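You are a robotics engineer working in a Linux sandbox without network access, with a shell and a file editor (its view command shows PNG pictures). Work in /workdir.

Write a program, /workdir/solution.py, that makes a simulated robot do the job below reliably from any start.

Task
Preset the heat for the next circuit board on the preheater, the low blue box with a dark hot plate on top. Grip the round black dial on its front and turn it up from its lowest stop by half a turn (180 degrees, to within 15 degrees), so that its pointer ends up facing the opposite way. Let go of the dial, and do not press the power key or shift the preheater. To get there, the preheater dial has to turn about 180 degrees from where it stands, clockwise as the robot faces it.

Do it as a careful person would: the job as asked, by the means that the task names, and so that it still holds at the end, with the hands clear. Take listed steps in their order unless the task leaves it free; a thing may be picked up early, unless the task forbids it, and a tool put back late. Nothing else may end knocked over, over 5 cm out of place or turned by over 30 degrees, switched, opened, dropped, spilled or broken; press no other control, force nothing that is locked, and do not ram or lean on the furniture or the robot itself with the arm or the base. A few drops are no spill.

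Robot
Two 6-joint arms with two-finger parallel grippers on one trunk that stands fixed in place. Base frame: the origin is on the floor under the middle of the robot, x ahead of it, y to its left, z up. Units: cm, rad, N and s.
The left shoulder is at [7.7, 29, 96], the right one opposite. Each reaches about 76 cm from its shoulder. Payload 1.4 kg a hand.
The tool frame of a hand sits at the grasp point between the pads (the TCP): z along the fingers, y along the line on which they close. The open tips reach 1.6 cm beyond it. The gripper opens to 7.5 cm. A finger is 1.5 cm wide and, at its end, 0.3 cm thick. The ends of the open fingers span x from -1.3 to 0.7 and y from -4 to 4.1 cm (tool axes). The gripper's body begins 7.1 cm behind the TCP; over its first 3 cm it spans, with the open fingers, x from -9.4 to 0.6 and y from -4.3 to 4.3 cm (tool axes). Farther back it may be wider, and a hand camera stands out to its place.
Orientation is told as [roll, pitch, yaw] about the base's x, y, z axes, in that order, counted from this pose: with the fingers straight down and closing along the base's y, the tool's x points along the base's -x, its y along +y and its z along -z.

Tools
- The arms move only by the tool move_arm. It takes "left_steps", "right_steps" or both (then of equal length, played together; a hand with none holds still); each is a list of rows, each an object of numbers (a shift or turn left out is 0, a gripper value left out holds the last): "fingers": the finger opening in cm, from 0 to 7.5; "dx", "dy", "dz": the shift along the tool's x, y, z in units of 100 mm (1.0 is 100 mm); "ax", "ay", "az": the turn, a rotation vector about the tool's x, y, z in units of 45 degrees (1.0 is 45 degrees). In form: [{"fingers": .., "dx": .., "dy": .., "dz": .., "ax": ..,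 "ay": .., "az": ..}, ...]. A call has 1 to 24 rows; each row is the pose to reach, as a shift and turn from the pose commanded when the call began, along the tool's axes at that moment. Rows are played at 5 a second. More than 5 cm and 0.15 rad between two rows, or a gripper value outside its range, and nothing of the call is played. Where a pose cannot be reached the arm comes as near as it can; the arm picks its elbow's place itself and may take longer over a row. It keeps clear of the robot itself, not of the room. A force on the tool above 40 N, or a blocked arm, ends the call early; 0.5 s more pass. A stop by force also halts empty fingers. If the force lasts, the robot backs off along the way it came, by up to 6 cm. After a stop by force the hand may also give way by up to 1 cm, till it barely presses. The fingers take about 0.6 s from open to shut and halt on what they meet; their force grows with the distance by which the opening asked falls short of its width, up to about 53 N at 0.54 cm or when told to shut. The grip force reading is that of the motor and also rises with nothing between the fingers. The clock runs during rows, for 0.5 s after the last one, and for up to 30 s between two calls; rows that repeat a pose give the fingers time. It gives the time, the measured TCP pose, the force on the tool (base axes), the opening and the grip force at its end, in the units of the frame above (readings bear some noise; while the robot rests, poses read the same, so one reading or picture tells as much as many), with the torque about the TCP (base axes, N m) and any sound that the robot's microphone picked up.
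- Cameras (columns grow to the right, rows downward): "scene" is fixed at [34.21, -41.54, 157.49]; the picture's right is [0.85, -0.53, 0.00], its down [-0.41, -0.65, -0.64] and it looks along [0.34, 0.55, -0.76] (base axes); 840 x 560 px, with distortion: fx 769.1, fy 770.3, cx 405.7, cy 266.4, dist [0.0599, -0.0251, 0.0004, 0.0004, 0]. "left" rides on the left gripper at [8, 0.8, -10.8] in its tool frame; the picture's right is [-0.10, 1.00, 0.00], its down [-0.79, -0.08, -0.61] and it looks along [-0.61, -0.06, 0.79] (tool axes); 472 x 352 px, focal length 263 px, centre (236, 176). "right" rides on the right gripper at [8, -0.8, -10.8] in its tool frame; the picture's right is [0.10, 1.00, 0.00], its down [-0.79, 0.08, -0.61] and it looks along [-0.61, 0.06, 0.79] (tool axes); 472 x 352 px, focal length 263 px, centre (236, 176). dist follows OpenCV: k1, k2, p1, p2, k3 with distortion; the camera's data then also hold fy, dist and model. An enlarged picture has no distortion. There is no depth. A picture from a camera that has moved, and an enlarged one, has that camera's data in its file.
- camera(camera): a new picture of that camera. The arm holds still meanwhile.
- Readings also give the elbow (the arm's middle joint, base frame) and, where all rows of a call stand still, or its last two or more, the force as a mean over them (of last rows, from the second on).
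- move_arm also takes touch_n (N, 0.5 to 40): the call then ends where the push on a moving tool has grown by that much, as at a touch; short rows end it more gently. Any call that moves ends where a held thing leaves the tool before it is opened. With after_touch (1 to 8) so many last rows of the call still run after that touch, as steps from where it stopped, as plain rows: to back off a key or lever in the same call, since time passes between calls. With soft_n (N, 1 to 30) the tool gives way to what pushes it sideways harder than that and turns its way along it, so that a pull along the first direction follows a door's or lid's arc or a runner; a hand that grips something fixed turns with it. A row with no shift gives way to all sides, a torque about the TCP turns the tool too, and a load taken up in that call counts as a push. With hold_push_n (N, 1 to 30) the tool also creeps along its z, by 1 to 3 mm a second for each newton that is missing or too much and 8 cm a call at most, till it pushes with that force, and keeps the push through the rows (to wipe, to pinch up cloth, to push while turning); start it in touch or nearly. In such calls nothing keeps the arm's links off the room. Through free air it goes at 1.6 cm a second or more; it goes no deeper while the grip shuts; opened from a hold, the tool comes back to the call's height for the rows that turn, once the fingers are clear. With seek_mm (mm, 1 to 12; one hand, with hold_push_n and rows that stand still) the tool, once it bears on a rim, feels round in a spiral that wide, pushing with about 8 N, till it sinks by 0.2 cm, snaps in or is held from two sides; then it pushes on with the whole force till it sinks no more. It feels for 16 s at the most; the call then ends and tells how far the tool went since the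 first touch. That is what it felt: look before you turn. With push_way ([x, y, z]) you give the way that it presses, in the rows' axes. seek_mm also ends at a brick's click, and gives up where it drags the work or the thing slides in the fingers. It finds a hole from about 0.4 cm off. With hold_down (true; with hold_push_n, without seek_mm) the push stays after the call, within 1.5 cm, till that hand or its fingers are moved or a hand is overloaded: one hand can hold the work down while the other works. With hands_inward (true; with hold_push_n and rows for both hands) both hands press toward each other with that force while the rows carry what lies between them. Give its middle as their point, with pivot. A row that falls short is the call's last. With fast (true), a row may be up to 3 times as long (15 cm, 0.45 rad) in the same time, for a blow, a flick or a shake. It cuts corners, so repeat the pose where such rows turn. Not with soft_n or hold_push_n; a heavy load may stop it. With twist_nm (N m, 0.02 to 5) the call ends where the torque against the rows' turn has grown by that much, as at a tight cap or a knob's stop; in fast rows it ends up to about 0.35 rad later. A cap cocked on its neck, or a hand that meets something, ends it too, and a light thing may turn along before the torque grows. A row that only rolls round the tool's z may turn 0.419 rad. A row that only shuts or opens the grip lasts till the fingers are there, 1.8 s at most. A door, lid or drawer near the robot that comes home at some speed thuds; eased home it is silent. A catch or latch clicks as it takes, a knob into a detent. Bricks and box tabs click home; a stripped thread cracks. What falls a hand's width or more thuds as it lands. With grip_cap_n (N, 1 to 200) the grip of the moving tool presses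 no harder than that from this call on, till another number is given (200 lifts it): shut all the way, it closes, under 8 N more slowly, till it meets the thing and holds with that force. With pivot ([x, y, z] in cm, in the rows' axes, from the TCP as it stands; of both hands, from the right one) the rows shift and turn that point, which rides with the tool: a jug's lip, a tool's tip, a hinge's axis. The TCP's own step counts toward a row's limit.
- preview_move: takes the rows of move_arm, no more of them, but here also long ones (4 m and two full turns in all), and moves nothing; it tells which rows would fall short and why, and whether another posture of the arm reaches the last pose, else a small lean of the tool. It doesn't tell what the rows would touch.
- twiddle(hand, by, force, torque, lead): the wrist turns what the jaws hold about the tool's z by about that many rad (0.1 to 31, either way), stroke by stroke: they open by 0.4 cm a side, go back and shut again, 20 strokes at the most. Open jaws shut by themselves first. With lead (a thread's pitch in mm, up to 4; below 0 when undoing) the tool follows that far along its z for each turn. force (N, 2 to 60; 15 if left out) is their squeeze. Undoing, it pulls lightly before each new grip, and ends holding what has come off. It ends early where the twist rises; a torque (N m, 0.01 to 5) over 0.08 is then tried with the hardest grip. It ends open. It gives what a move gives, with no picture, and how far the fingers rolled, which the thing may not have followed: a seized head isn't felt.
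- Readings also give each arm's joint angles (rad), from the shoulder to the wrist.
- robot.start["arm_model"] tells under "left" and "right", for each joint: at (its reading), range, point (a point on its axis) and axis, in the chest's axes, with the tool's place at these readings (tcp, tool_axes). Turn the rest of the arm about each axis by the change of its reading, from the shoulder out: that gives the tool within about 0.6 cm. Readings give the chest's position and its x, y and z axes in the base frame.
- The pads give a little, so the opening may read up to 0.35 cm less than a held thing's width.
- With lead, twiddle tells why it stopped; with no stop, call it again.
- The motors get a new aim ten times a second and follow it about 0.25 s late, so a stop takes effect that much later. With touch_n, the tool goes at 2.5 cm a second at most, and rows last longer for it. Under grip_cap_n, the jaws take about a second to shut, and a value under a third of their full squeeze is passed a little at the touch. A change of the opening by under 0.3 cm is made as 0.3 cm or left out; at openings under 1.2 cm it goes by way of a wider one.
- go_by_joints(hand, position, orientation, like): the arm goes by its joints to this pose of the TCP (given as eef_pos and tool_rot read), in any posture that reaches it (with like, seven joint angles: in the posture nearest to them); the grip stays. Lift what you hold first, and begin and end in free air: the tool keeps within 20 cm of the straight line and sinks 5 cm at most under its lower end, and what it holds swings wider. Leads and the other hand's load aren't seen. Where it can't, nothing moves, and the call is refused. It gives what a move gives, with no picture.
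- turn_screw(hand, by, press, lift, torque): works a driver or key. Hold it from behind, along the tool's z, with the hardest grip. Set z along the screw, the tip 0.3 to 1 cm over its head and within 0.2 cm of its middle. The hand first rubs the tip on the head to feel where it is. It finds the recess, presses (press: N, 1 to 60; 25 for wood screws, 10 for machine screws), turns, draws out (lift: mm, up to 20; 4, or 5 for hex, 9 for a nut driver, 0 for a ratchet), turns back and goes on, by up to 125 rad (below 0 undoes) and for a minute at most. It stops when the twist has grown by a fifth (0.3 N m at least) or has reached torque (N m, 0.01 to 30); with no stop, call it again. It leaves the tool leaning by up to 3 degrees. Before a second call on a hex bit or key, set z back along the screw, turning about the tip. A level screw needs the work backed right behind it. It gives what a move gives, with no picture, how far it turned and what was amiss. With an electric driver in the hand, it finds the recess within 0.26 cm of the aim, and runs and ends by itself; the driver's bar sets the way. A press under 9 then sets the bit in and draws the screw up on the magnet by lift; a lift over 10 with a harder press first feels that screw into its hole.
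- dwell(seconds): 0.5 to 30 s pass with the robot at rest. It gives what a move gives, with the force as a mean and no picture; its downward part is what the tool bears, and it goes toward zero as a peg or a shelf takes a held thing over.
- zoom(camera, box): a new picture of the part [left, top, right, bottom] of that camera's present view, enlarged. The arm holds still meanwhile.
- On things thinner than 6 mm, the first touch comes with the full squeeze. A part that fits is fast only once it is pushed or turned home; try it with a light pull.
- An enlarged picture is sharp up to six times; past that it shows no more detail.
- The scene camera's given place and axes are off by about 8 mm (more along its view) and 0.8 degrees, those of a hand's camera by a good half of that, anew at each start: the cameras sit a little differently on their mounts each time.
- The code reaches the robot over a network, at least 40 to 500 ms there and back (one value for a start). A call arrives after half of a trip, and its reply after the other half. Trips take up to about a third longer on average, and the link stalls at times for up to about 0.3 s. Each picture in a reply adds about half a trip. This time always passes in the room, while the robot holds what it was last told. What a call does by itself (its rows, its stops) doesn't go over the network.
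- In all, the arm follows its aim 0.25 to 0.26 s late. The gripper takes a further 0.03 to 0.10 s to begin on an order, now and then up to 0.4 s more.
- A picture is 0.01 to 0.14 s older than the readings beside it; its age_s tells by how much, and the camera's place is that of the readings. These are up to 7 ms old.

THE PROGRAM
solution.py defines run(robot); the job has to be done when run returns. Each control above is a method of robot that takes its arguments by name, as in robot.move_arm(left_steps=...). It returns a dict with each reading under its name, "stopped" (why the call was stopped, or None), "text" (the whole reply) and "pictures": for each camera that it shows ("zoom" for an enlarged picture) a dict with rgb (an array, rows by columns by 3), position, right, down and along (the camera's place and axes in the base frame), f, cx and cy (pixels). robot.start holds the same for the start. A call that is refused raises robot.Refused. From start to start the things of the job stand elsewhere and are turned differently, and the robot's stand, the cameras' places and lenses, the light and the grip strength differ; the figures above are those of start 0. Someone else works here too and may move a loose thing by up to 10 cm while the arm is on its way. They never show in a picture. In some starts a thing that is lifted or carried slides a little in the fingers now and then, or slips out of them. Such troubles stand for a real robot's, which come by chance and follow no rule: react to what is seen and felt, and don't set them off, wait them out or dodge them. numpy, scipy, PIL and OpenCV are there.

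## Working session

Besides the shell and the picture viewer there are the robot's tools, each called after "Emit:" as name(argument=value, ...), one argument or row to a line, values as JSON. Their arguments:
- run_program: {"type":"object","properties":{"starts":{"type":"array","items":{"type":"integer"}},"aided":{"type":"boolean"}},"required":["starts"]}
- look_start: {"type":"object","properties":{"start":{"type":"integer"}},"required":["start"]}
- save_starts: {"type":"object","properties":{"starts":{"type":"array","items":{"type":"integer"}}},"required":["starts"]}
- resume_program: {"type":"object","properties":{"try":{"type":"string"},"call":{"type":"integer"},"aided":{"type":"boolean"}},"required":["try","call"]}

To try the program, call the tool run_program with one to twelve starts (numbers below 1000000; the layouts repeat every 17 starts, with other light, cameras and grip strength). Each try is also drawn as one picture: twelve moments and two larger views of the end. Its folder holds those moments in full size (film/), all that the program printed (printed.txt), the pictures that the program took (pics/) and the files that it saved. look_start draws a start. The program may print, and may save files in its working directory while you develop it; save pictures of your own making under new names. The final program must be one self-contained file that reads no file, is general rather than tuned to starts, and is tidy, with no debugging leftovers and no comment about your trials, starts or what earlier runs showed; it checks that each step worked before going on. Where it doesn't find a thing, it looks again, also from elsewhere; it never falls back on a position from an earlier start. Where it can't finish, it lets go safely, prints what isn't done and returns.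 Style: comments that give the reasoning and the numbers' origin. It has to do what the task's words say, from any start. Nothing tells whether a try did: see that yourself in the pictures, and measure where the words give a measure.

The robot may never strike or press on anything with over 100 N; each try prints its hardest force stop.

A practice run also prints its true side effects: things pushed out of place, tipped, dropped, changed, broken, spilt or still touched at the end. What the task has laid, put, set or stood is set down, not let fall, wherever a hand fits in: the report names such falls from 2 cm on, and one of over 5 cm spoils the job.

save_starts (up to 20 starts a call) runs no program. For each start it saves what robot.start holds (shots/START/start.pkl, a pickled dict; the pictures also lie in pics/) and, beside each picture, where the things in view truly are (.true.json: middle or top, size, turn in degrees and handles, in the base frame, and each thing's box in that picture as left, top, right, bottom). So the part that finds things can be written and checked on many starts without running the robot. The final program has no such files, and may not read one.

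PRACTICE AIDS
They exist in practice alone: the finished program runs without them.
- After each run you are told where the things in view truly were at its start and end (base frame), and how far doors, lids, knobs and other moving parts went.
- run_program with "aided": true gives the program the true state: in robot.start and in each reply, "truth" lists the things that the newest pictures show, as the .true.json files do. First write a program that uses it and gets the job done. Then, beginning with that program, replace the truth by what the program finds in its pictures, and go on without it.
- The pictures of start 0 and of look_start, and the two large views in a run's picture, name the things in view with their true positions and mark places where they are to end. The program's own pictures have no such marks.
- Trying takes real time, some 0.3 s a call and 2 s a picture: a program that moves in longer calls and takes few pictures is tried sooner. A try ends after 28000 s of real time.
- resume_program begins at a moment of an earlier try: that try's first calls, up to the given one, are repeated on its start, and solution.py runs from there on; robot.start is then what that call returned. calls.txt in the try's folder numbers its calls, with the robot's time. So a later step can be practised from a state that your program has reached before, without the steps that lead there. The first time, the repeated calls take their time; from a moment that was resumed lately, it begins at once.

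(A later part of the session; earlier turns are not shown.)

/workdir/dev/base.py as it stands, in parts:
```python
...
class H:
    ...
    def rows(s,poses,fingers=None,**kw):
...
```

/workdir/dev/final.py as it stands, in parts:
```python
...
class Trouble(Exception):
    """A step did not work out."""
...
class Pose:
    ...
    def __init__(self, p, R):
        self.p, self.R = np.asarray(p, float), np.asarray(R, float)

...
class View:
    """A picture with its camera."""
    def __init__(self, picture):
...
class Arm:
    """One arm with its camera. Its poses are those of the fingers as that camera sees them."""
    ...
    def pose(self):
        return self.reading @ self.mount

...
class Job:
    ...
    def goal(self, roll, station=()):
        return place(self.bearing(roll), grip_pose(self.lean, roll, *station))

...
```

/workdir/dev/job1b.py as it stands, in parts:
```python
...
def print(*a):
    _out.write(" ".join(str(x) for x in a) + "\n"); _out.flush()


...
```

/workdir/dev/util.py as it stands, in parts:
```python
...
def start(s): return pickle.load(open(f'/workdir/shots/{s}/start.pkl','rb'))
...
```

Emit:
run_program(
  starts=[1005,1006,1014,1011,1008,1003,1004,1010,1012,1013,1016,1017],
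)

```text
start 1005: the program ran to its end; ended at 154 s after 122 calls; force stops 0; side effects: none; picture: runs/015_start1005/film.png
truly, at the start (base frame, cm): preheater dial middle [72.9, -4.9, 87.4], turned to 0.0 degrees (shut 0.0, open 240.0); board preheater middle [82.8, -6.4, 87.5], turned -126.0 degrees; preheater power key middle [71.0, -9.0, 87.6], slid to -0.0 (shut 0.0, open 0.2)
truly, at the end (base frame, cm): preheater dial middle [72.9, -4.8, 87.4], turned to 182.9 degrees (shut 0.0, open 240.0); board preheater middle [82.8, -6.4, 87.5], turned -126.0 degrees; preheater power key middle [71.0, -8.9, 87.6], slid to -0.0 (shut 0.0, open 0.2); preheater cord middle [102.5, 4.1, 87.9]
truly, parts that move: preheater dial turns from 0 (shut) to 240 (open) degrees: 0 at the start, 0 to 182.9 on the way, 182.9 at the end; preheater power key slides from 0 (shut) to 2 (open) mm: -0 at the start, -0 to -0 on the way, -0 at the end
Done: the dial is turned up by 183 degrees and the hands are clear.

start 1006: the program ran to its end; ended at 125 s after 71 calls; force stops 0; side effects: none; picture: runs/015_start1006/film.png
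truly, at the start (base frame, cm): preheater dial middle [64.8, 3.2, 87.4], turned to 0.0 degrees (shut 0.0, open 240.0); board preheater middle [65.8, 13.1, 87.5], turned -33.0 degrees; pliers middle [43.2, -30.1, 85.8], turned -90.0 degrees; preheater power key middle [69.0, 1.5, 87.6], slid to -0.0 (shut 0.0, open 0.2); iron cord middle [67.6, -30.4, 85.6]; preheater cord middle [67.8, 31.9, 88.5]
truly, at the end (base frame, cm): preheater dial middle [64.8, 3.2, 87.4], turned to 178.2 degrees (shut 0.0, open 240.0); board preheater middle [65.8, 13.1, 87.5], turned -33.0 degrees; preheater power key middle [69.0, 1.5, 87.6], slid to -0.0 (shut 0.0, open 0.2); glass dish middle [77.0, -10.5, 85.7], turned -90.0 degrees; solder mask lid middle [85.2, -10.5, 87.7], turned -90.0 degrees; iron cord middle [67.6, -30.4, 85.6]; solder mask pot middle [85.2, -10.5, 86.3], turned -90.0 degrees; iron stand middle [81.7, -21.5, 87.6], turned -90.0 degrees; pliers middle [43.2, -30.1, 85.8], turned -90.0 degrees; curing start key middle [90.0, -12.0, 86.6], slid to -0.0 (shut 0.0, open 0.2); curing box lid middle [95.4, -7.0, 90.3], turned to -0.0 degrees (shut 0.0, open 105.0); flux brush middle [69.8, -40.2, 85.4], turned 2.0 degrees; ultraviolet curing box middle [95.5, -7.0, 87.4], turned -90.0 degrees; lacquer brush middle [69.8, -42.2, 85.4], turned 2.0 degrees; preheater cord middle [67.8, 31.9, 88.5]; used carbon filter middle [94.9, 13.9, 94.4], turned -78.0 degrees
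truly, parts that move: preheater dial turns from 0 (shut) to 240 (open) degrees: 0 at the start, 0 to 178.2 on the way, 178.2 at the end; preheater power key slides from 0 (shut) to 2 (open) mm: -0 at the start, -0 to -0 on the way, -0 at the end; curing start key slides from 0 (shut) to 2 (open) mm: -0 at the start, -0 to -0 on the way, -0 at the end; curing box lid turns from 0 (shut) to 105 (open) degrees: -0 at the start, -0 to -0 on the way, -0 at the end
Done: the dial is turned up by 179 degrees and the hands are clear.

start 1014: the program ran to its end; ended at 87 s after 60 calls; force stops 0; side effects: none; picture: runs/015_start1014/film.png
truly, at the start (base frame, cm): preheater dial middle [61.8, 12.2, 87.4], turned to 0.0 degrees (shut 0.0, open 240.0); board preheater middle [67.5, 4.0, 87.5], turned -173.0 degrees; pliers middle [53.2, -35.1, 85.8], turned -90.0 degrees
truly, at the end (base frame, cm): preheater dial middle [61.8, 12.2, 87.4], turned to 140.9 degrees (shut 0.0, open 240.0); board preheater middle [67.5, 4.1, 87.5], turned -172.0 degrees; preheater power key middle [57.5, 10.8, 87.6], slid to -0.0 (shut 0.0, open 0.2); preheater cord middle [81.1, 11.4, 87.7]; pliers middle [53.2, -35.1, 85.8], turned -90.0 degrees; preheater plug middle [89.0, 24.7, 90.1], turned -90.0 degrees; fume extractor cord middle [99.7, 19.9, 87.4]; glass dish middle [87.0, -15.5, 85.7], turned -90.0 degrees; fume extractor plug middle [102.0, 24.7, 90.1], turned -90.0 degrees
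truly, parts that move: preheater dial turns from 0 (shut) to 240 (open) degrees: 0 at the start, 0 to 140.9 on the way, 140.9 at the end; preheater power key slides from 0 (shut) to 2 (open) mm: -0 at the start, -0 to -0 on the way, -0 at the end
Not done: the dial is at 139 degrees and the hand may not be clear, as the way is out of the left arm's reach.

start 1011: the program ran to its end; ended at 48 s after 33 calls; force stops 0; side effects: none; picture: runs/015_start1011/film.png
truly, at the start (base frame, cm): preheater dial middle [55.7, 19.8, 87.4], turned to 0.0 degrees (shut 0.0, open 240.0); board preheater middle [63.1, 13.0, 87.5], turned -160.0 degrees; pliers middle [53.2, -35.1, 85.8], turned -90.0 degrees; preheater power key middle [51.9, 17.5, 87.6], slid to -0.0 (shut 0.0, open 0.2); iron cord middle [77.6, -35.4, 85.6]
truly, at the end (base frame, cm): preheater dial middle [55.7, 19.8, 87.4], turned to 49.1 degrees (shut 0.0, open 240.0); board preheater middle [63.1, 13.0, 87.5], turned -160.0 degrees; preheater power key middle [51.9, 17.5, 87.6], slid to -0.0 (shut 0.0, open 0.2); preheater cord middle [79.4, 14.5, 87.6]; pliers middle [53.2, -35.1, 85.8], turned -90.0 degrees; preheater plug middle [89.0, 24.7, 90.1], turned -90.0 degrees
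truly, parts that move: preheater dial turns from 0 (shut) to 240 (open) degrees: 0 at the start, 0 to 49.1 on the way, 49.1 at the end; preheater power key slides from 0 (shut) to 2 (open) mm: -0 at the start, -0 to -0 on the way, -0 at the end
Not done: the dial is at 48 degrees and the hand may not be clear, as the way is out of the left arm's reach.

start 1008: the program ran to its end; ended at 98 s after 63 calls; force stops 0; side effects: none; picture: runs/015_start1008/film.png
truly, at the start (base frame, cm): preheater dial middle [48.0, 24.7, 87.4], turned to 0.0 degrees (shut 0.0, open 240.0); board preheater middle [55.3, 17.9, 87.5], turned -160.0 degrees; pliers middle [48.2, -30.1, 85.8], turned -90.0 degrees; preheater power key middle [44.1, 22.3, 87.6], slid to -0.0 (shut 0.0, open 0.2); iron cord middle [72.6, -30.4, 85.6]
truly, at the end (base frame, cm): preheater dial middle [48.0, 24.7, 87.4], turned to 179.3 degrees (shut 0.0, open 240.0); board preheater middle [55.3, 17.9, 87.5], turned -160.0 degrees; preheater power key middle [44.1, 22.3, 87.6], slid to -0.0 (shut 0.0, open 0.2); pliers middle [48.2, -30.1, 85.8], turned -90.0 degrees; preheater cord middle [73.0, 19.6, 87.7]; preheater plug middle [84.0, 29.7, 90.1], turned -90.0 degrees
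truly, parts that move: preheater dial turns from 0 (shut) to 240 (open) degrees: 0 at the start, 0 to 179.3 on the way, 179.3 at the end; preheater power key slides from 0 (shut) to 2 (open) mm: -0 at the start, -0 to -0 on the way, -0 at the end
Done: the dial is turned up by 179 degrees and the hands are clear.

start 1003: the program ran to its end; ended at 115 s after 69 calls; force stops 0; side effects: none; picture: runs/015_start1003/film.png
truly, at the start (base frame, cm): preheater dial middle [58.9, 3.3, 87.4], turned to 0.0 degrees (shut 0.0, open 240.0); board preheater middle [66.0, 10.3, 87.5], turned -73.0 degrees; pliers middle [48.2, -35.1, 85.8], turned -90.0 degrees; preheater power key middle [61.0, -0.6, 87.6], slid to -0.0 (shut 0.0, open 0.2)
truly, at the end (base frame, cm): preheater dial middle [58.9, 3.3, 87.4], turned to 179.5 degrees (shut 0.0, open 240.0); board preheater middle [66.0, 10.3, 87.5], turned -73.0 degrees; preheater power key middle [61.0, -0.6, 87.6], slid to -0.0 (shut 0.0, open 0.2); preheater cord middle [77.0, 20.0, 87.7]; glass dish middle [82.0, -15.5, 85.7], turned -90.0 degrees; preheater plug middle [84.0, 24.7, 90.1], turned -90.0 degrees
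truly, parts that move: preheater dial turns from 0 (shut) to 240 (open) degrees: 0 at the start, 0 to 179.5 on the way, 179.5 at the end; preheater power key slides from 0 (shut) to 2 (open) mm: -0 at the start, -0 to -0 on the way, -0 at the end; curing box lid turns from 0 (shut) to 105 (open) degrees: -0 at the start, -0 to -0 on the way, -0 at the end
Done: the dial is turned up by 179 degrees and the hands are clear.

start 1004: the program ran to its end; ended at 159 s after 83 calls; force stops 0; side effects: none; picture: runs/015_start1004/film.png
truly, at the start (base frame, cm): preheater dial middle [57.0, 0.3, 87.4], turned to 0.0 degrees (shut 0.0, open 240.0); board preheater middle [65.9, 4.7, 87.5], turned -91.0 degrees; preheater power key middle [57.8, -4.1, 87.6], slid to -0.0 (shut 0.0, open 0.2); pliers middle [48.2, -35.1, 85.8], turned -90.0 degrees
truly, at the end (base frame, cm): preheater dial middle [57.0, 0.3, 87.4], turned to 182.8 degrees (shut 0.0, open 240.0); board preheater middle [65.9, 4.7, 87.5], turned -91.0 degrees; preheater power key middle [57.8, -4.1, 87.6], slid to -0.0 (shut 0.0, open 0.2); preheater cord middle [77.6, 17.9, 87.5]; pliers middle [48.2, -35.1, 85.8], turned -90.0 degrees; glass dish middle [82.0, -15.5, 85.7], turned -90.0 degrees
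truly, parts that move: preheater dial turns from 0 (shut) to 240 (open) degrees: 0 at the start, 0 to 182.8 on the way, 182.8 at the end; preheater power key slides from 0 (shut) to 2 (open) mm: -0 at the start, -0 to -0 on the way, -0 at the end; curing start key slides from 0 (shut) to 2 (open) mm: -0 at the start, -0 to -0 on the way, -0 at the end
Let go, as the dial's pointer cannot be made out.
Done: the dial is turned up by 183 degrees and the hands are clear.

start 1010: the program ran to its end; ended at 98 s after 59 calls; force stops 0; side effects: none; picture: runs/015_start1010/film.png
truly, at the start (base frame, cm): preheater dial middle [50.9, -5.8, 87.4], turned to 0.0 degrees (shut 0.0, open 240.0); board preheater middle [60.3, -2.5, 87.5], turned -98.0 degrees; preheater power key middle [51.2, -10.3, 87.6], slid to -0.0 (shut 0.0, open 0.2); pliers middle [48.2, -35.1, 85.8], turned -90.0 degrees
truly, at the end (base frame, cm): preheater dial middle [50.9, -5.8, 87.4], turned to 180.4 degrees (shut 0.0, open 240.0); board preheater middle [60.3, -2.5, 87.5], turned -98.0 degrees; preheater power key middle [51.2, -10.3, 87.6], slid to -0.0 (shut 0.0, open 0.2); pliers middle [48.2, -35.1, 85.8], turned -90.0 degrees; preheater cord middle [75.1, 14.2, 87.6]
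truly, parts that move: preheater dial turns from 0 (shut) to 240 (open) degrees: 0 at the start, 0 to 180.4 on the way, 180.4 at the end; preheater power key slides from 0 (shut) to 2 (open) mm: -0 at the start, -0 to -0 on the way, -0 at the end
Done: the dial is turned up by 180 degrees and the hands are clear.

start 1012: the program ran to its end; ended at 96 s after 59 calls; force stops 0; side effects: none; picture: runs/015_start1012/film.png
truly, at the start (base frame, cm): preheater dial middle [54.1, -0.5, 87.4], turned to 0.0 degrees (shut 0.0, open 240.0); board preheater middle [63.7, 2.2, 87.5], turned -102.0 degrees; preheater power key middle [54.0, -5.0, 87.6], slid to -0.0 (shut 0.0, open 0.2); pliers middle [48.2, -35.1, 85.8], turned -90.0 degrees
truly, at the end (base frame, cm): preheater dial middle [54.0, -0.5, 87.4], turned to 177.1 degrees (shut 0.0, open 240.0); board preheater middle [63.7, 2.1, 87.5], turned -102.0 degrees; preheater power key middle [54.0, -5.0, 87.6], slid to -0.0 (shut 0.0, open 0.2); pliers middle [48.2, -35.1, 85.8], turned -90.0 degrees; preheater cord middle [77.0, 15.8, 87.4]; glass dish middle [82.0, -15.5, 85.7], turned -90.0 degrees
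truly, parts that move: preheater dial turns from 0 (shut) to 240 (open) degrees: 0 at the start, 0 to 177.1 on the way, 177.1 at the end; preheater power key slides from 0 (shut) to 2 (open) mm: -0 at the start, -0 to -0 on the way, -0 at the end
Done: the dial is turned up by 178 degrees and the hands are clear.

start 1013: the program ran to its end; ended at 103 s after 59 calls; force stops 0; side effects: none; picture: runs/015_start1013/film.png
truly, at the start (base frame, cm): preheater dial middle [57.9, 4.7, 87.4], turned to 0.0 degrees (shut 0.0, open 240.0); board preheater middle [67.8, 5.9, 87.5], turned -111.0 degrees; preheater power key middle [57.2, 0.3, 87.6], slid to -0.0 (shut 0.0, open 0.2); pliers middle [53.2, -35.1, 85.8], turned -90.0 degrees
truly, at the end (base frame, cm): preheater dial middle [57.8, 4.7, 87.4], turned to 178.0 degrees (shut 0.0, open 240.0); board preheater middle [67.8, 5.9, 87.5], turned -110.0 degrees; preheater power key middle [57.2, 0.3, 87.6], slid to -0.0 (shut 0.0, open 0.2); pliers middle [53.2, -35.1, 85.8], turned -90.0 degrees; preheater cord middle [82.1, 16.5, 87.4]
truly, parts that move: preheater dial turns from 0 (shut) to 240 (open) degrees: 0 at the start, 0 to 178 on the way, 178 at the end; preheater power key slides from 0 (shut) to 2 (open) mm: -0 at the start, -0 to -0 on the way, -0 at the end
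Done: the dial is turned up by 178 degrees and the hands are clear.

start 1016: the program ran to its end; ended at 100 s after 59 calls; force stops 0; side effects: none; picture: runs/015_start1016/film.png
truly, at the start (base frame, cm): preheater dial middle [55.2, 2.9, 87.4], turned to 0.0 degrees (shut 0.0, open 240.0); board preheater middle [64.8, 5.8, 87.5], turned -101.0 degrees; preheater power key middle [55.3, -1.5, 87.6], slid to -0.0 (shut 0.0, open 0.2); pliers middle [48.2, -30.1, 85.8], turned -90.0 degrees
truly, at the end (base frame, cm): preheater dial middle [55.2, 2.9, 87.4], turned to 177.2 degrees (shut 0.0, open 240.0); board preheater middle [64.8, 5.8, 87.5], turned -101.0 degrees; preheater power key middle [55.3, -1.5, 87.6], slid to -0.0 (shut 0.0, open 0.2); pliers middle [48.2, -30.1, 85.8], turned -90.0 degrees; preheater cord middle [77.5, 20.4, 87.4]; glass dish middle [82.0, -10.5, 85.7], turned -90.0 degrees
truly, parts that move: preheater dial turns from 0 (shut) to 240 (open) degrees: 0 at the start, 0 to 177.2 on the way, 177.2 at the end; preheater power key slides from 0 (shut) to 2 (open) mm: -0 at the start, -0 to -0 on the way, -0 at the end; curing start key slides from 0 (shut) to 2 (open) mm: -0 at the start, -0 to -0 on the way, -0 at the end
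Done: the dial is turned up by 178 degrees and the hands are clear.

start 1017: the program ran to its end; ended at 135 s after 80 calls; force stops 0; side effects: none; picture: runs/015_start1017/film.png
truly, at the start (base frame, cm): preheater dial middle [51.7, 14.7, 87.4], turned to 0.0 degrees (shut 0.0, open 240.0); board preheater middle [60.6, 10.3, 87.5], turned -144.0 degrees; pliers middle [48.2, -35.1, 85.8], turned -90.0 degrees; preheater power key middle [48.6, 11.4, 87.6], slid to -0.0 (shut 0.0, open 0.2); iron cord middle [72.6, -35.4, 85.6]; flux brush middle [74.8, -45.2, 85.4], turned 2.0 degrees; lacquer brush middle [74.8, -47.2, 85.4], turned 2.0 degrees; preheater cord middle [76.4, 14.9, 87.4]; soldering iron middle [85.1, -26.5, 89.1], turned -90.0 degrees; preheater plug middle [84.0, 24.7, 90.1], turned -90.0 degrees
truly, at the end (base frame, cm): preheater dial middle [51.6, 14.7, 87.4], turned to 178.6 degrees (shut 0.0, open 240.0); board preheater middle [60.6, 10.3, 87.5], turned -144.0 degrees; preheater power key middle [48.6, 11.4, 87.6], slid to -0.0 (shut 0.0, open 0.2); pliers middle [48.2, -35.1, 85.8], turned -90.0 degrees; preheater cord middle [76.4, 14.9, 87.4]; preheater plug middle [84.0, 24.7, 90.1], turned -90.0 degrees
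truly, parts that move: preheater dial turns from 0 (shut) to 240 (open) degrees: 0 at the start, 0 to 178.6 on the way, 178.6 at the end; preheater power key slides from 0 (shut) to 2 (open) mm: -0 at the start, -0 to -0 on the way, -0 at the end
Let go, as the dial's pointer cannot be made out.
Done: the dial is turned up by 178 degrees and the hands are clear.
```

```bash
cd /workdir; for s in 1014 1011; do tail -8 runs/015_start$s/calls.txt | tr '\n' ';'; echo; ls runs/015_start$s/pics | grep png | tr '\n' ' '; echo; done; for s in 1004 1017; do cat runs/015_start$s/calls.txt | awk '{printf "%s:%s ",$1,substr($4,1,1)}'; echo;  ls runs/015_start$s/pics | grep png | tr '\n' ' '; echo; done; ls runs/015_start1011; cat dev/sheet.py
```

```text
53 79.9 s camera;54 82.0 s move_arm;55 82.1 s camera;56 83.6 s move_arm;57 83.7 s camera;58 85.2 s move_arm;59 85.3 s camera;60 87.0 s move_arm;
000_left.png 000_right.png 000_scene.png 001_scene.png 005_left.png 009_left.png 011_left.png 014_left.png 017_left.png 020_left.png 022_left.png 023_zoom.png 026_left.png 032_left.png 033_zoom.png 036_left.png 038_left.png 040_left.png 047_left.png 048_zoom.png 051_left.png 053_left.png 055_left.png 062_left.png 063_zoom.png 066_left.png 068_left.png 070_left.png 073_left.png 
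26 40.2 s camera;27 40.4 s zoom;28 43.8 s move_arm;29 43.9 s camera;30 46.0 s move_arm;31 46.1 s camera;32 46.3 s camera;33 48.1 s move_arm;
000_left.png 000_right.png 000_scene.png 001_scene.png 005_left.png 008_left.png 010_left.png 012_left.png 016_left.png 018_left.png 021_left.png 022_zoom.png 024_left.png 025_left.png 032_left.png 033_zoom.png 036_left.png 038_left.png 039_left.png 
1:c 2:m 3:m 4:m 5:m 6:c 7:m 8:c 9:m 10:c 11:m 12:c 13:m 14:m 15:c 16:m 17:c 18:m 19:c 20:z 21:m 22:c 23:m 24:m 25:m 26:m 27:c 28:z 29:m 30:c 31:m 32:m 33:m 34:m 35:m 36:m 37:c 38:c 39:m 40:c 41:m 42:c 43:m 44:c 45:m 46:c 47:m 48:m 49:c 50:m 51:c 52:m 53:c 54:z 55:m 56:c 57:m 58:m 59:m 60:m 61:c 62:z 63:m 64:c 65:m 66:c 67:m 68:m 69:m 70:m 71:c 72:z 73:m 74:c 75:m 76:c 77:m 78:m 79:m 80:m 81:c 82:z 83:m 
000_left.png 000_right.png 000_scene.png 001_scene.png 008_left.png 011_left.png 013_left.png 015_left.png 019_left.png 021_left.png 024_left.png 025_zoom.png 027_left.png 034_left.png 035_zoom.png 038_scene.png 048_left.png 049_scene.png 051_right.png 055_right.png 057_right.png 059_right.png 063_right.png 066_right.png 068_right.png 069_zoom.png 072_right.png 078_right.png 079_zoom.png 082_right.png 084_right.png 090_right.png 091_zoom.png 094_right.png 096_right.png 102_right.png 103_zoom.png 
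1:c 2:m 3:m 4:c 5:m 6:c 7:m 8:c 9:m 10:c 11:m 12:m 13:c 14:m 15:c 16:m 17:c 18:z 19:m 20:c 21:m 22:m 23:m 24:m 25:c 26:z 27:m 28:c 29:m 30:c 31:m 32:c 33:m 34:m 35:m 36:m 37:c 38:z 39:m 40:c 41:m 42:m 43:m 44:m 45:c 46:m 47:c 48:m 49:c 50:m 51:c 52:m 53:m 54:c 55:m 56:c 57:m 58:c 59:z 60:m 61:c 62:m 63:m 64:m 65:m 66:c 67:z 68:m 69:c 70:m 71:c 72:m 73:c 74:m 75:m 76:m 77:m 78:c 79:z 80:m 
000_left.png 000_right.png 000_scene.png 001_scene.png 005_left.png 008_left.png 010_left.png 012_left.png 016_left.png 018_left.png 021_left.png 022_zoom.png 024_left.png 031_left.png 032_zoom.png 035_left.png 037_left.png 039_left.png 046_left.png 047_zoom.png 050_scene.png 057_left.png 060_left.png 062_left.png 064_left.png 068_left.png 070_left.png 073_left.png 074_zoom.png 076_left.png 083_left.png 084_zoom.png 086_left.png 089_left.png 091_left.png 098_left.png 099_zoom.png 
calls.txt
film
film.png
pics
printed.txt
solution.py
import pickle,sys,cv2,numpy as np
L=pickle.load(open(sys.argv[1],'rb'))
ims=[]
for tag,p,r,t in L:
    im=cv2.resize(p['rgb'][...,::-1],(472,352)).copy()
    cv2.putText(im,tag+' f=%.0f %s'%(p['f'],p['rgb'].shape[:2]),(5,20),0,0.6,(0,0,255),2);ims.append(im)
while len(ims)%4: ims.append(ims[0]*0)
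cv2.imwrite('/tmp/sheet.png',np.vstack([np.hstack(ims[i:i+4]) for i in range(0,len(ims),4)]))
```

View /workdir/runs/015_start1011/film.png

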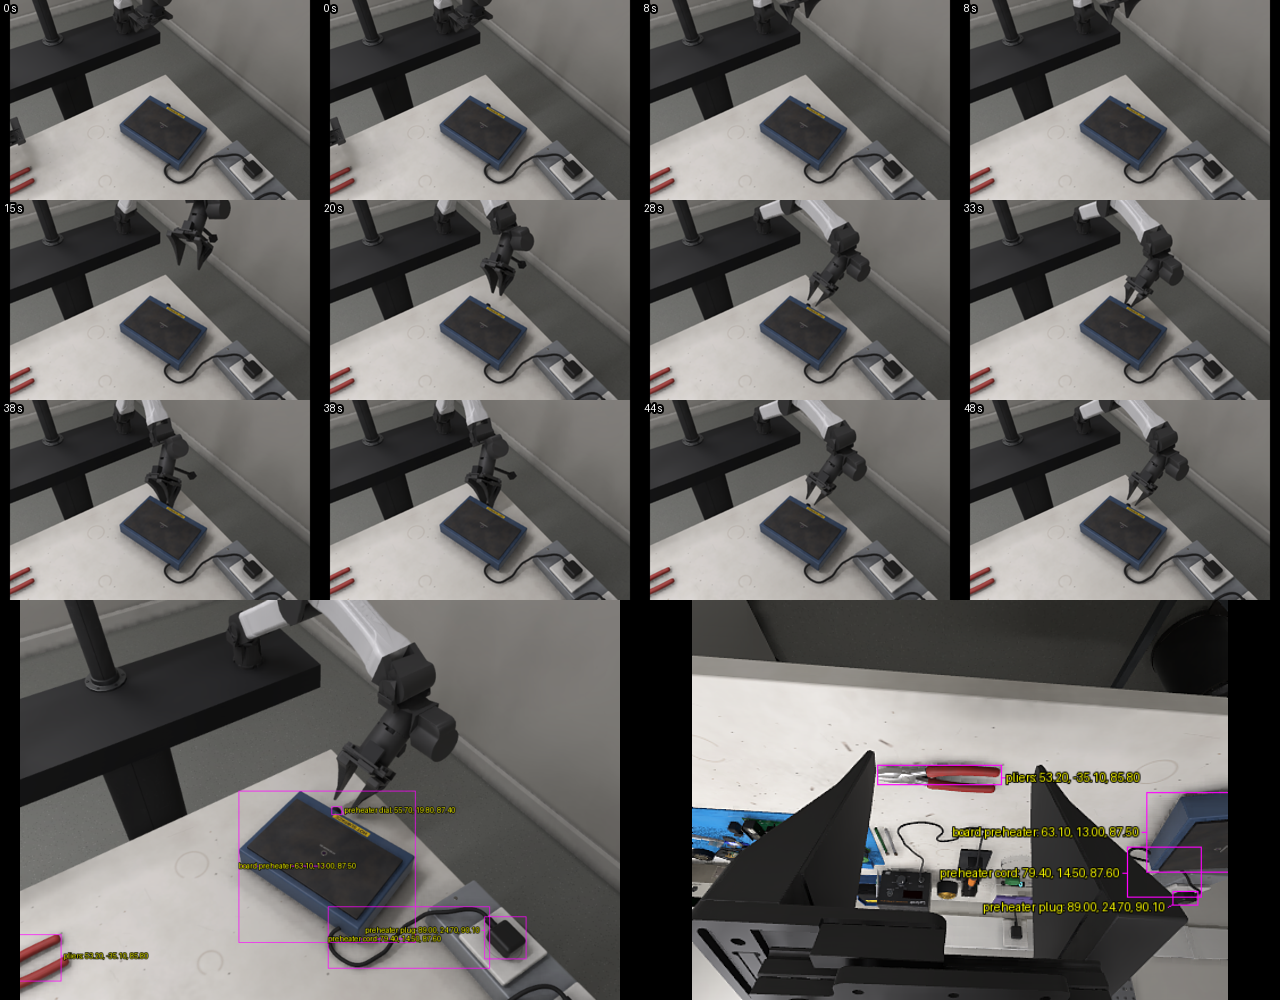

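```bash
cd /workdir; cat > dev/montage.py <<'E'
import sys,cv2,numpy as np
cols=int(sys.argv[1]);ims=[]
for f in sys.argv[2:]:
    im=cv2.imread(f);im=cv2.resize(im,(472,352),interpolation=cv2.INTER_AREA).copy()
    cv2.putText(im,f.split('_start')[-1].replace('/pics',''),(5,18),0,0.55,(0,0,255),2);ims.append(im)
while len(ims)%cols: ims.append(ims[0]*0)
cv2.imwrite('/tmp/sheet.png',np.vstack([np.hstack(ims[i:i+cols]) for i in range(0,len(ims),cols)]))
E
R=runs/015_start; python dev/montage.py 3 ${R}1011/pics/{024,025,038}_left.png ${R}1014/pics/{068,070,073}_left.png ${R}1004/pics/035_zoom.png ${R}1017/pics/047_zoom.png ${R}1017/pics/074_zoom.png
```

```text
(no output)
```

View /tmp/sheet.png

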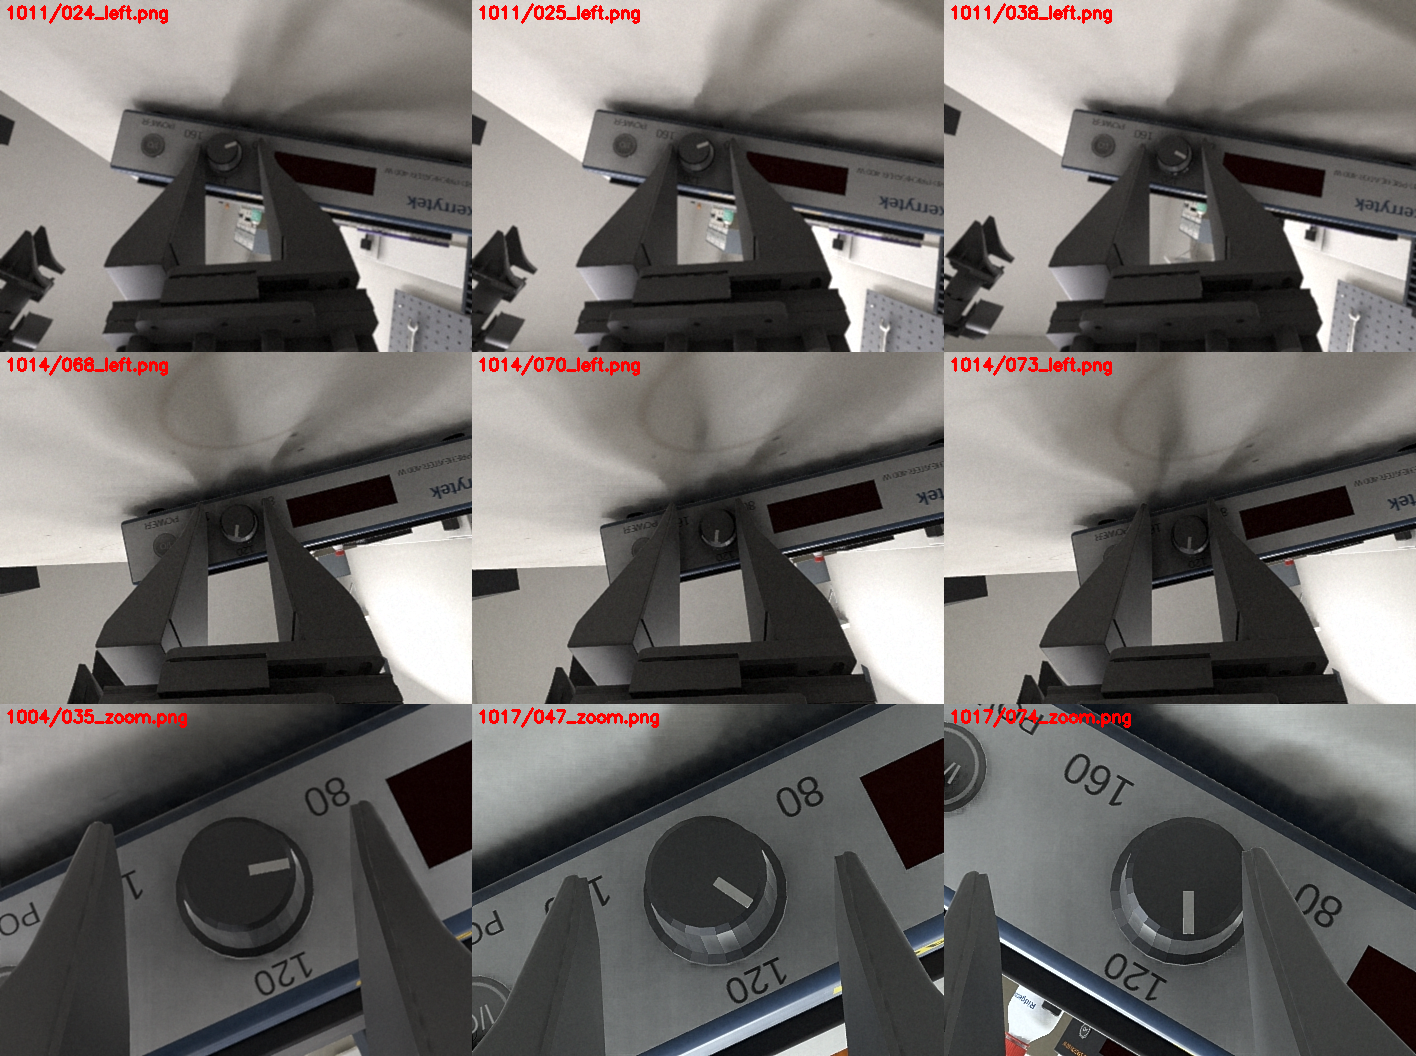

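```bash
cd /workdir; cat > dev/logwrap.py <<'E'


# ---- debugging wrapper
import pickle as _pickle
_LOG = []
def _P(pose): return None if pose is None else (pose.p.copy(), pose.R.copy())
_View_init = View.__init__
def _vi(self, picture):
    _View_init(self, picture); self.picture = picture
View.__init__ = _vi
_look = Arm.look
def _lk(self):
    v = _look(self)
    _LOG.append(dict(kind='look', hand=self.hand, picture=v.picture, reading=_P(self.reading), mount=_P(self.mount), share=self.mount_share, opening=self.opening, joints=self.joints, aim=self.aim))
    return v
Arm.look = _lk
_mb = match_box
def match_box(view, guess, *a, **k):
    b = _mb(view, guess, *a, **k)
    _LOG.append(dict(kind='match', guess=_P(guess), box=_P(b), args=a))
    return b
_pa = pointer_angle
def pointer_angle(view, box):
    e = dict(kind='zoom', picture=view.picture, box=_P(box), angle=None); _LOG.append(e)
    e['angle'] = _pa(view, box)
    return e['angle']
_visit = Job.visit
def _vs(self, roll, station=(), *a, **k):
    _LOG.append(dict(kind='visit', roll=roll, station=station, lean=self.lean, rolls=self.rolls.copy(), bearings=self.bearings.copy(), goal=_P(self.goal(roll, station))))
    return _visit(self, roll, station, *a, **k)
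Job.visit = _vs
_send = Arm.send
def _sd(self, rows, **o):
    try: _send(self, rows, **o)
    finally: _LOG.append(dict(kind='send', hand=self.hand, n=len(rows), fingers=rows[0].get('fingers'), reading=_P(self.reading), joints=self.joints, opening=self.opening))
Arm.send = _sd
def _ti(self, msg):
    Exception.__init__(self, msg); _LOG.append(dict(kind='trouble', msg=msg)); print('TROUBLE', msg)
Trouble.__init__ = _ti
_run = run
def run(robot):
    _LOG.append(dict(kind='start', start={k: v for k, v in robot.start.items() if k != 'pictures'}))
    try: _run(robot)
    finally: _pickle.dump(_LOG, open('log.pkl', 'wb'))
E
cat dev/final.py dev/logwrap.py > solution.py
```

```text
(no output)
```

Emit:
run_program(
  starts=[1014,1011,1004,1017],
)

```text
start 1014: the program ran to its end; ended at 139 s after 86 calls; force stops 0; side effects: none; picture: runs/016_start1014/film.png
truly, at the start (base frame, cm): preheater dial middle [61.8, 12.2, 87.4], turned to 0.0 degrees (shut 0.0, open 240.0); board preheater middle [67.5, 4.0, 87.5], turned -173.0 degrees; pliers middle [53.2, -35.1, 85.8], turned -90.0 degrees
truly, at the end (base frame, cm): preheater dial middle [61.6, 12.3, 87.4], turned to 175.2 degrees (shut 0.0, open 240.0); board preheater middle [67.4, 4.1, 87.5], turned -172.0 degrees; preheater cord middle [81.0, 11.5, 87.7]; preheater plug middle [89.0, 24.7, 90.1], turned -90.0 degrees; pliers middle [53.2, -35.1, 85.8], turned -90.0 degrees; fume extractor cord middle [99.7, 19.9, 87.4]; glass dish middle [87.0, -15.5, 85.7], turned -90.0 degrees; fume extractor plug middle [102.0, 24.7, 90.1], turned -90.0 degrees; used carbon filter middle [104.9, 8.9, 94.4], turned -78.0 degrees
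truly, parts that move: preheater dial turns from 0 (shut) to 240 (open) degrees: 0 at the start, 0 to 175.2 on the way, 175.2 at the end; preheater power key slides from 0 (shut) to 2 (open) mm: -0 at the start, -0 to -0 on the way, -0 at the end
TROUBLE the dial's pointer cannot be made out
Let go, as the dial's pointer cannot be made out.
TROUBLE the left arm fell short
TROUBLE the way is out of the left arm's reach
Not done: the dial is at 143 degrees and the hand may not be clear, as the way is out of the left arm's reach.

start 1011: the program ran to its end; ended at 94 s after 65 calls; force stops 0; side effects: none; picture: runs/016_start1011/film.png
truly, at the start (base frame, cm): preheater dial middle [55.7, 19.8, 87.4], turned to 0.0 degrees (shut 0.0, open 240.0); board preheater middle [63.1, 13.0, 87.5], turned -160.0 degrees; pliers middle [53.2, -35.1, 85.8], turned -90.0 degrees; preheater power key middle [51.9, 17.5, 87.6], slid to -0.0 (shut 0.0, open 0.2); iron cord middle [77.6, -35.4, 85.6]
truly, at the end (base frame, cm): preheater dial middle [55.7, 19.8, 87.4], turned to 181.6 degrees (shut 0.0, open 240.0); board preheater middle [63.0, 13.0, 87.5], turned -160.0 degrees; pliers middle [53.2, -35.1, 85.8], turned -90.0 degrees; preheater cord middle [79.4, 14.5, 87.6]; preheater plug middle [89.0, 24.7, 90.1], turned -90.0 degrees
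truly, parts that move: preheater dial turns from 0 (shut) to 240 (open) degrees: 0 at the start, 0 to 181.6 on the way, 181.6 at the end; preheater power key slides from 0 (shut) to 2 (open) mm: -0 at the start, -0 to -0 on the way, -0 at the end
Done: the dial is turned up by 182 degrees and the hands are clear.

start 1004: the program ran to its end; ended at 161 s after 85 calls; force stops 0; side effects: none; picture: runs/016_start1004/film.png
truly, at the start (base frame, cm): preheater dial middle [57.0, 0.3, 87.4], turned to 0.0 degrees (shut 0.0, open 240.0); board preheater middle [65.9, 4.7, 87.5], turned -91.0 degrees; preheater power key middle [57.8, -4.1, 87.6], slid to -0.0 (shut 0.0, open 0.2); pliers middle [48.2, -35.1, 85.8], turned -90.0 degrees
truly, at the end (base frame, cm): preheater dial middle [57.0, 0.3, 87.4], turned to 179.9 degrees (shut 0.0, open 240.0); board preheater middle [65.9, 4.7, 87.5], turned -91.0 degrees; preheater power key middle [57.8, -4.1, 87.6], slid to -0.0 (shut 0.0, open 0.2); preheater cord middle [77.6, 17.9, 87.5]; pliers middle [48.2, -35.1, 85.8], turned -90.0 degrees; glass dish middle [82.0, -15.5, 85.7], turned -90.0 degrees
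truly, parts that move: preheater dial turns from 0 (shut) to 240 (open) degrees: 0 at the start, 0 to 179.9 on the way, 179.9 at the end; preheater power key slides from 0 (shut) to 2 (open) mm: -0 at the start, -0 to -0 on the way, -0 at the end; curing start key slides from 0 (shut) to 2 (open) mm: -0 at the start, -0 to -0 on the way, -0 at the end
TROUBLE the dial's pointer cannot be made out
Let go, as the dial's pointer cannot be made out.
Done: the dial is turned up by 180 degrees and the hands are clear.

start 1017: the program ran to its end; ended at 112 s after 67 calls; force stops 0; side effects: none; picture: runs/016_start1017/film.png
truly, at the start (base frame, cm): preheater dial middle [51.7, 14.7, 87.4], turned to 0.0 degrees (shut 0.0, open 240.0); board preheater middle [60.6, 10.3, 87.5], turned -144.0 degrees; pliers middle [48.2, -35.1, 85.8], turned -90.0 degrees; preheater power key middle [48.6, 11.4, 87.6], slid to -0.0 (shut 0.0, open 0.2); iron cord middle [72.6, -35.4, 85.6]; flux brush middle [74.8, -45.2, 85.4], turned 2.0 degrees; lacquer brush middle [74.8, -47.2, 85.4], turned 2.0 degrees; preheater cord middle [76.4, 14.9, 87.4]; soldering iron middle [85.1, -26.5, 89.1], turned -90.0 degrees; preheater plug middle [84.0, 24.7, 90.1], turned -90.0 degrees
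truly, at the end (base frame, cm): preheater dial middle [51.7, 14.7, 87.4], turned to 182.6 degrees (shut 0.0, open 240.0); board preheater middle [60.6, 10.3, 87.5], turned -144.0 degrees; preheater power key middle [48.6, 11.4, 87.6], slid to -0.0 (shut 0.0, open 0.2); pliers middle [48.2, -35.1, 85.8], turned -90.0 degrees; preheater cord middle [76.4, 14.9, 87.4]; preheater plug middle [84.0, 24.7, 90.1], turned -90.0 degrees
truly, parts that move: preheater dial turns from 0 (shut) to 240 (open) degrees: 0 at the start, 0 to 182.6 on the way, 182.6 at the end; preheater power key slides from 0 (shut) to 2 (open) mm: -0 at the start, -0 to -0 on the way, -0 at the end
Done: the dial is turned up by 183 degrees and the hands are clear.
```

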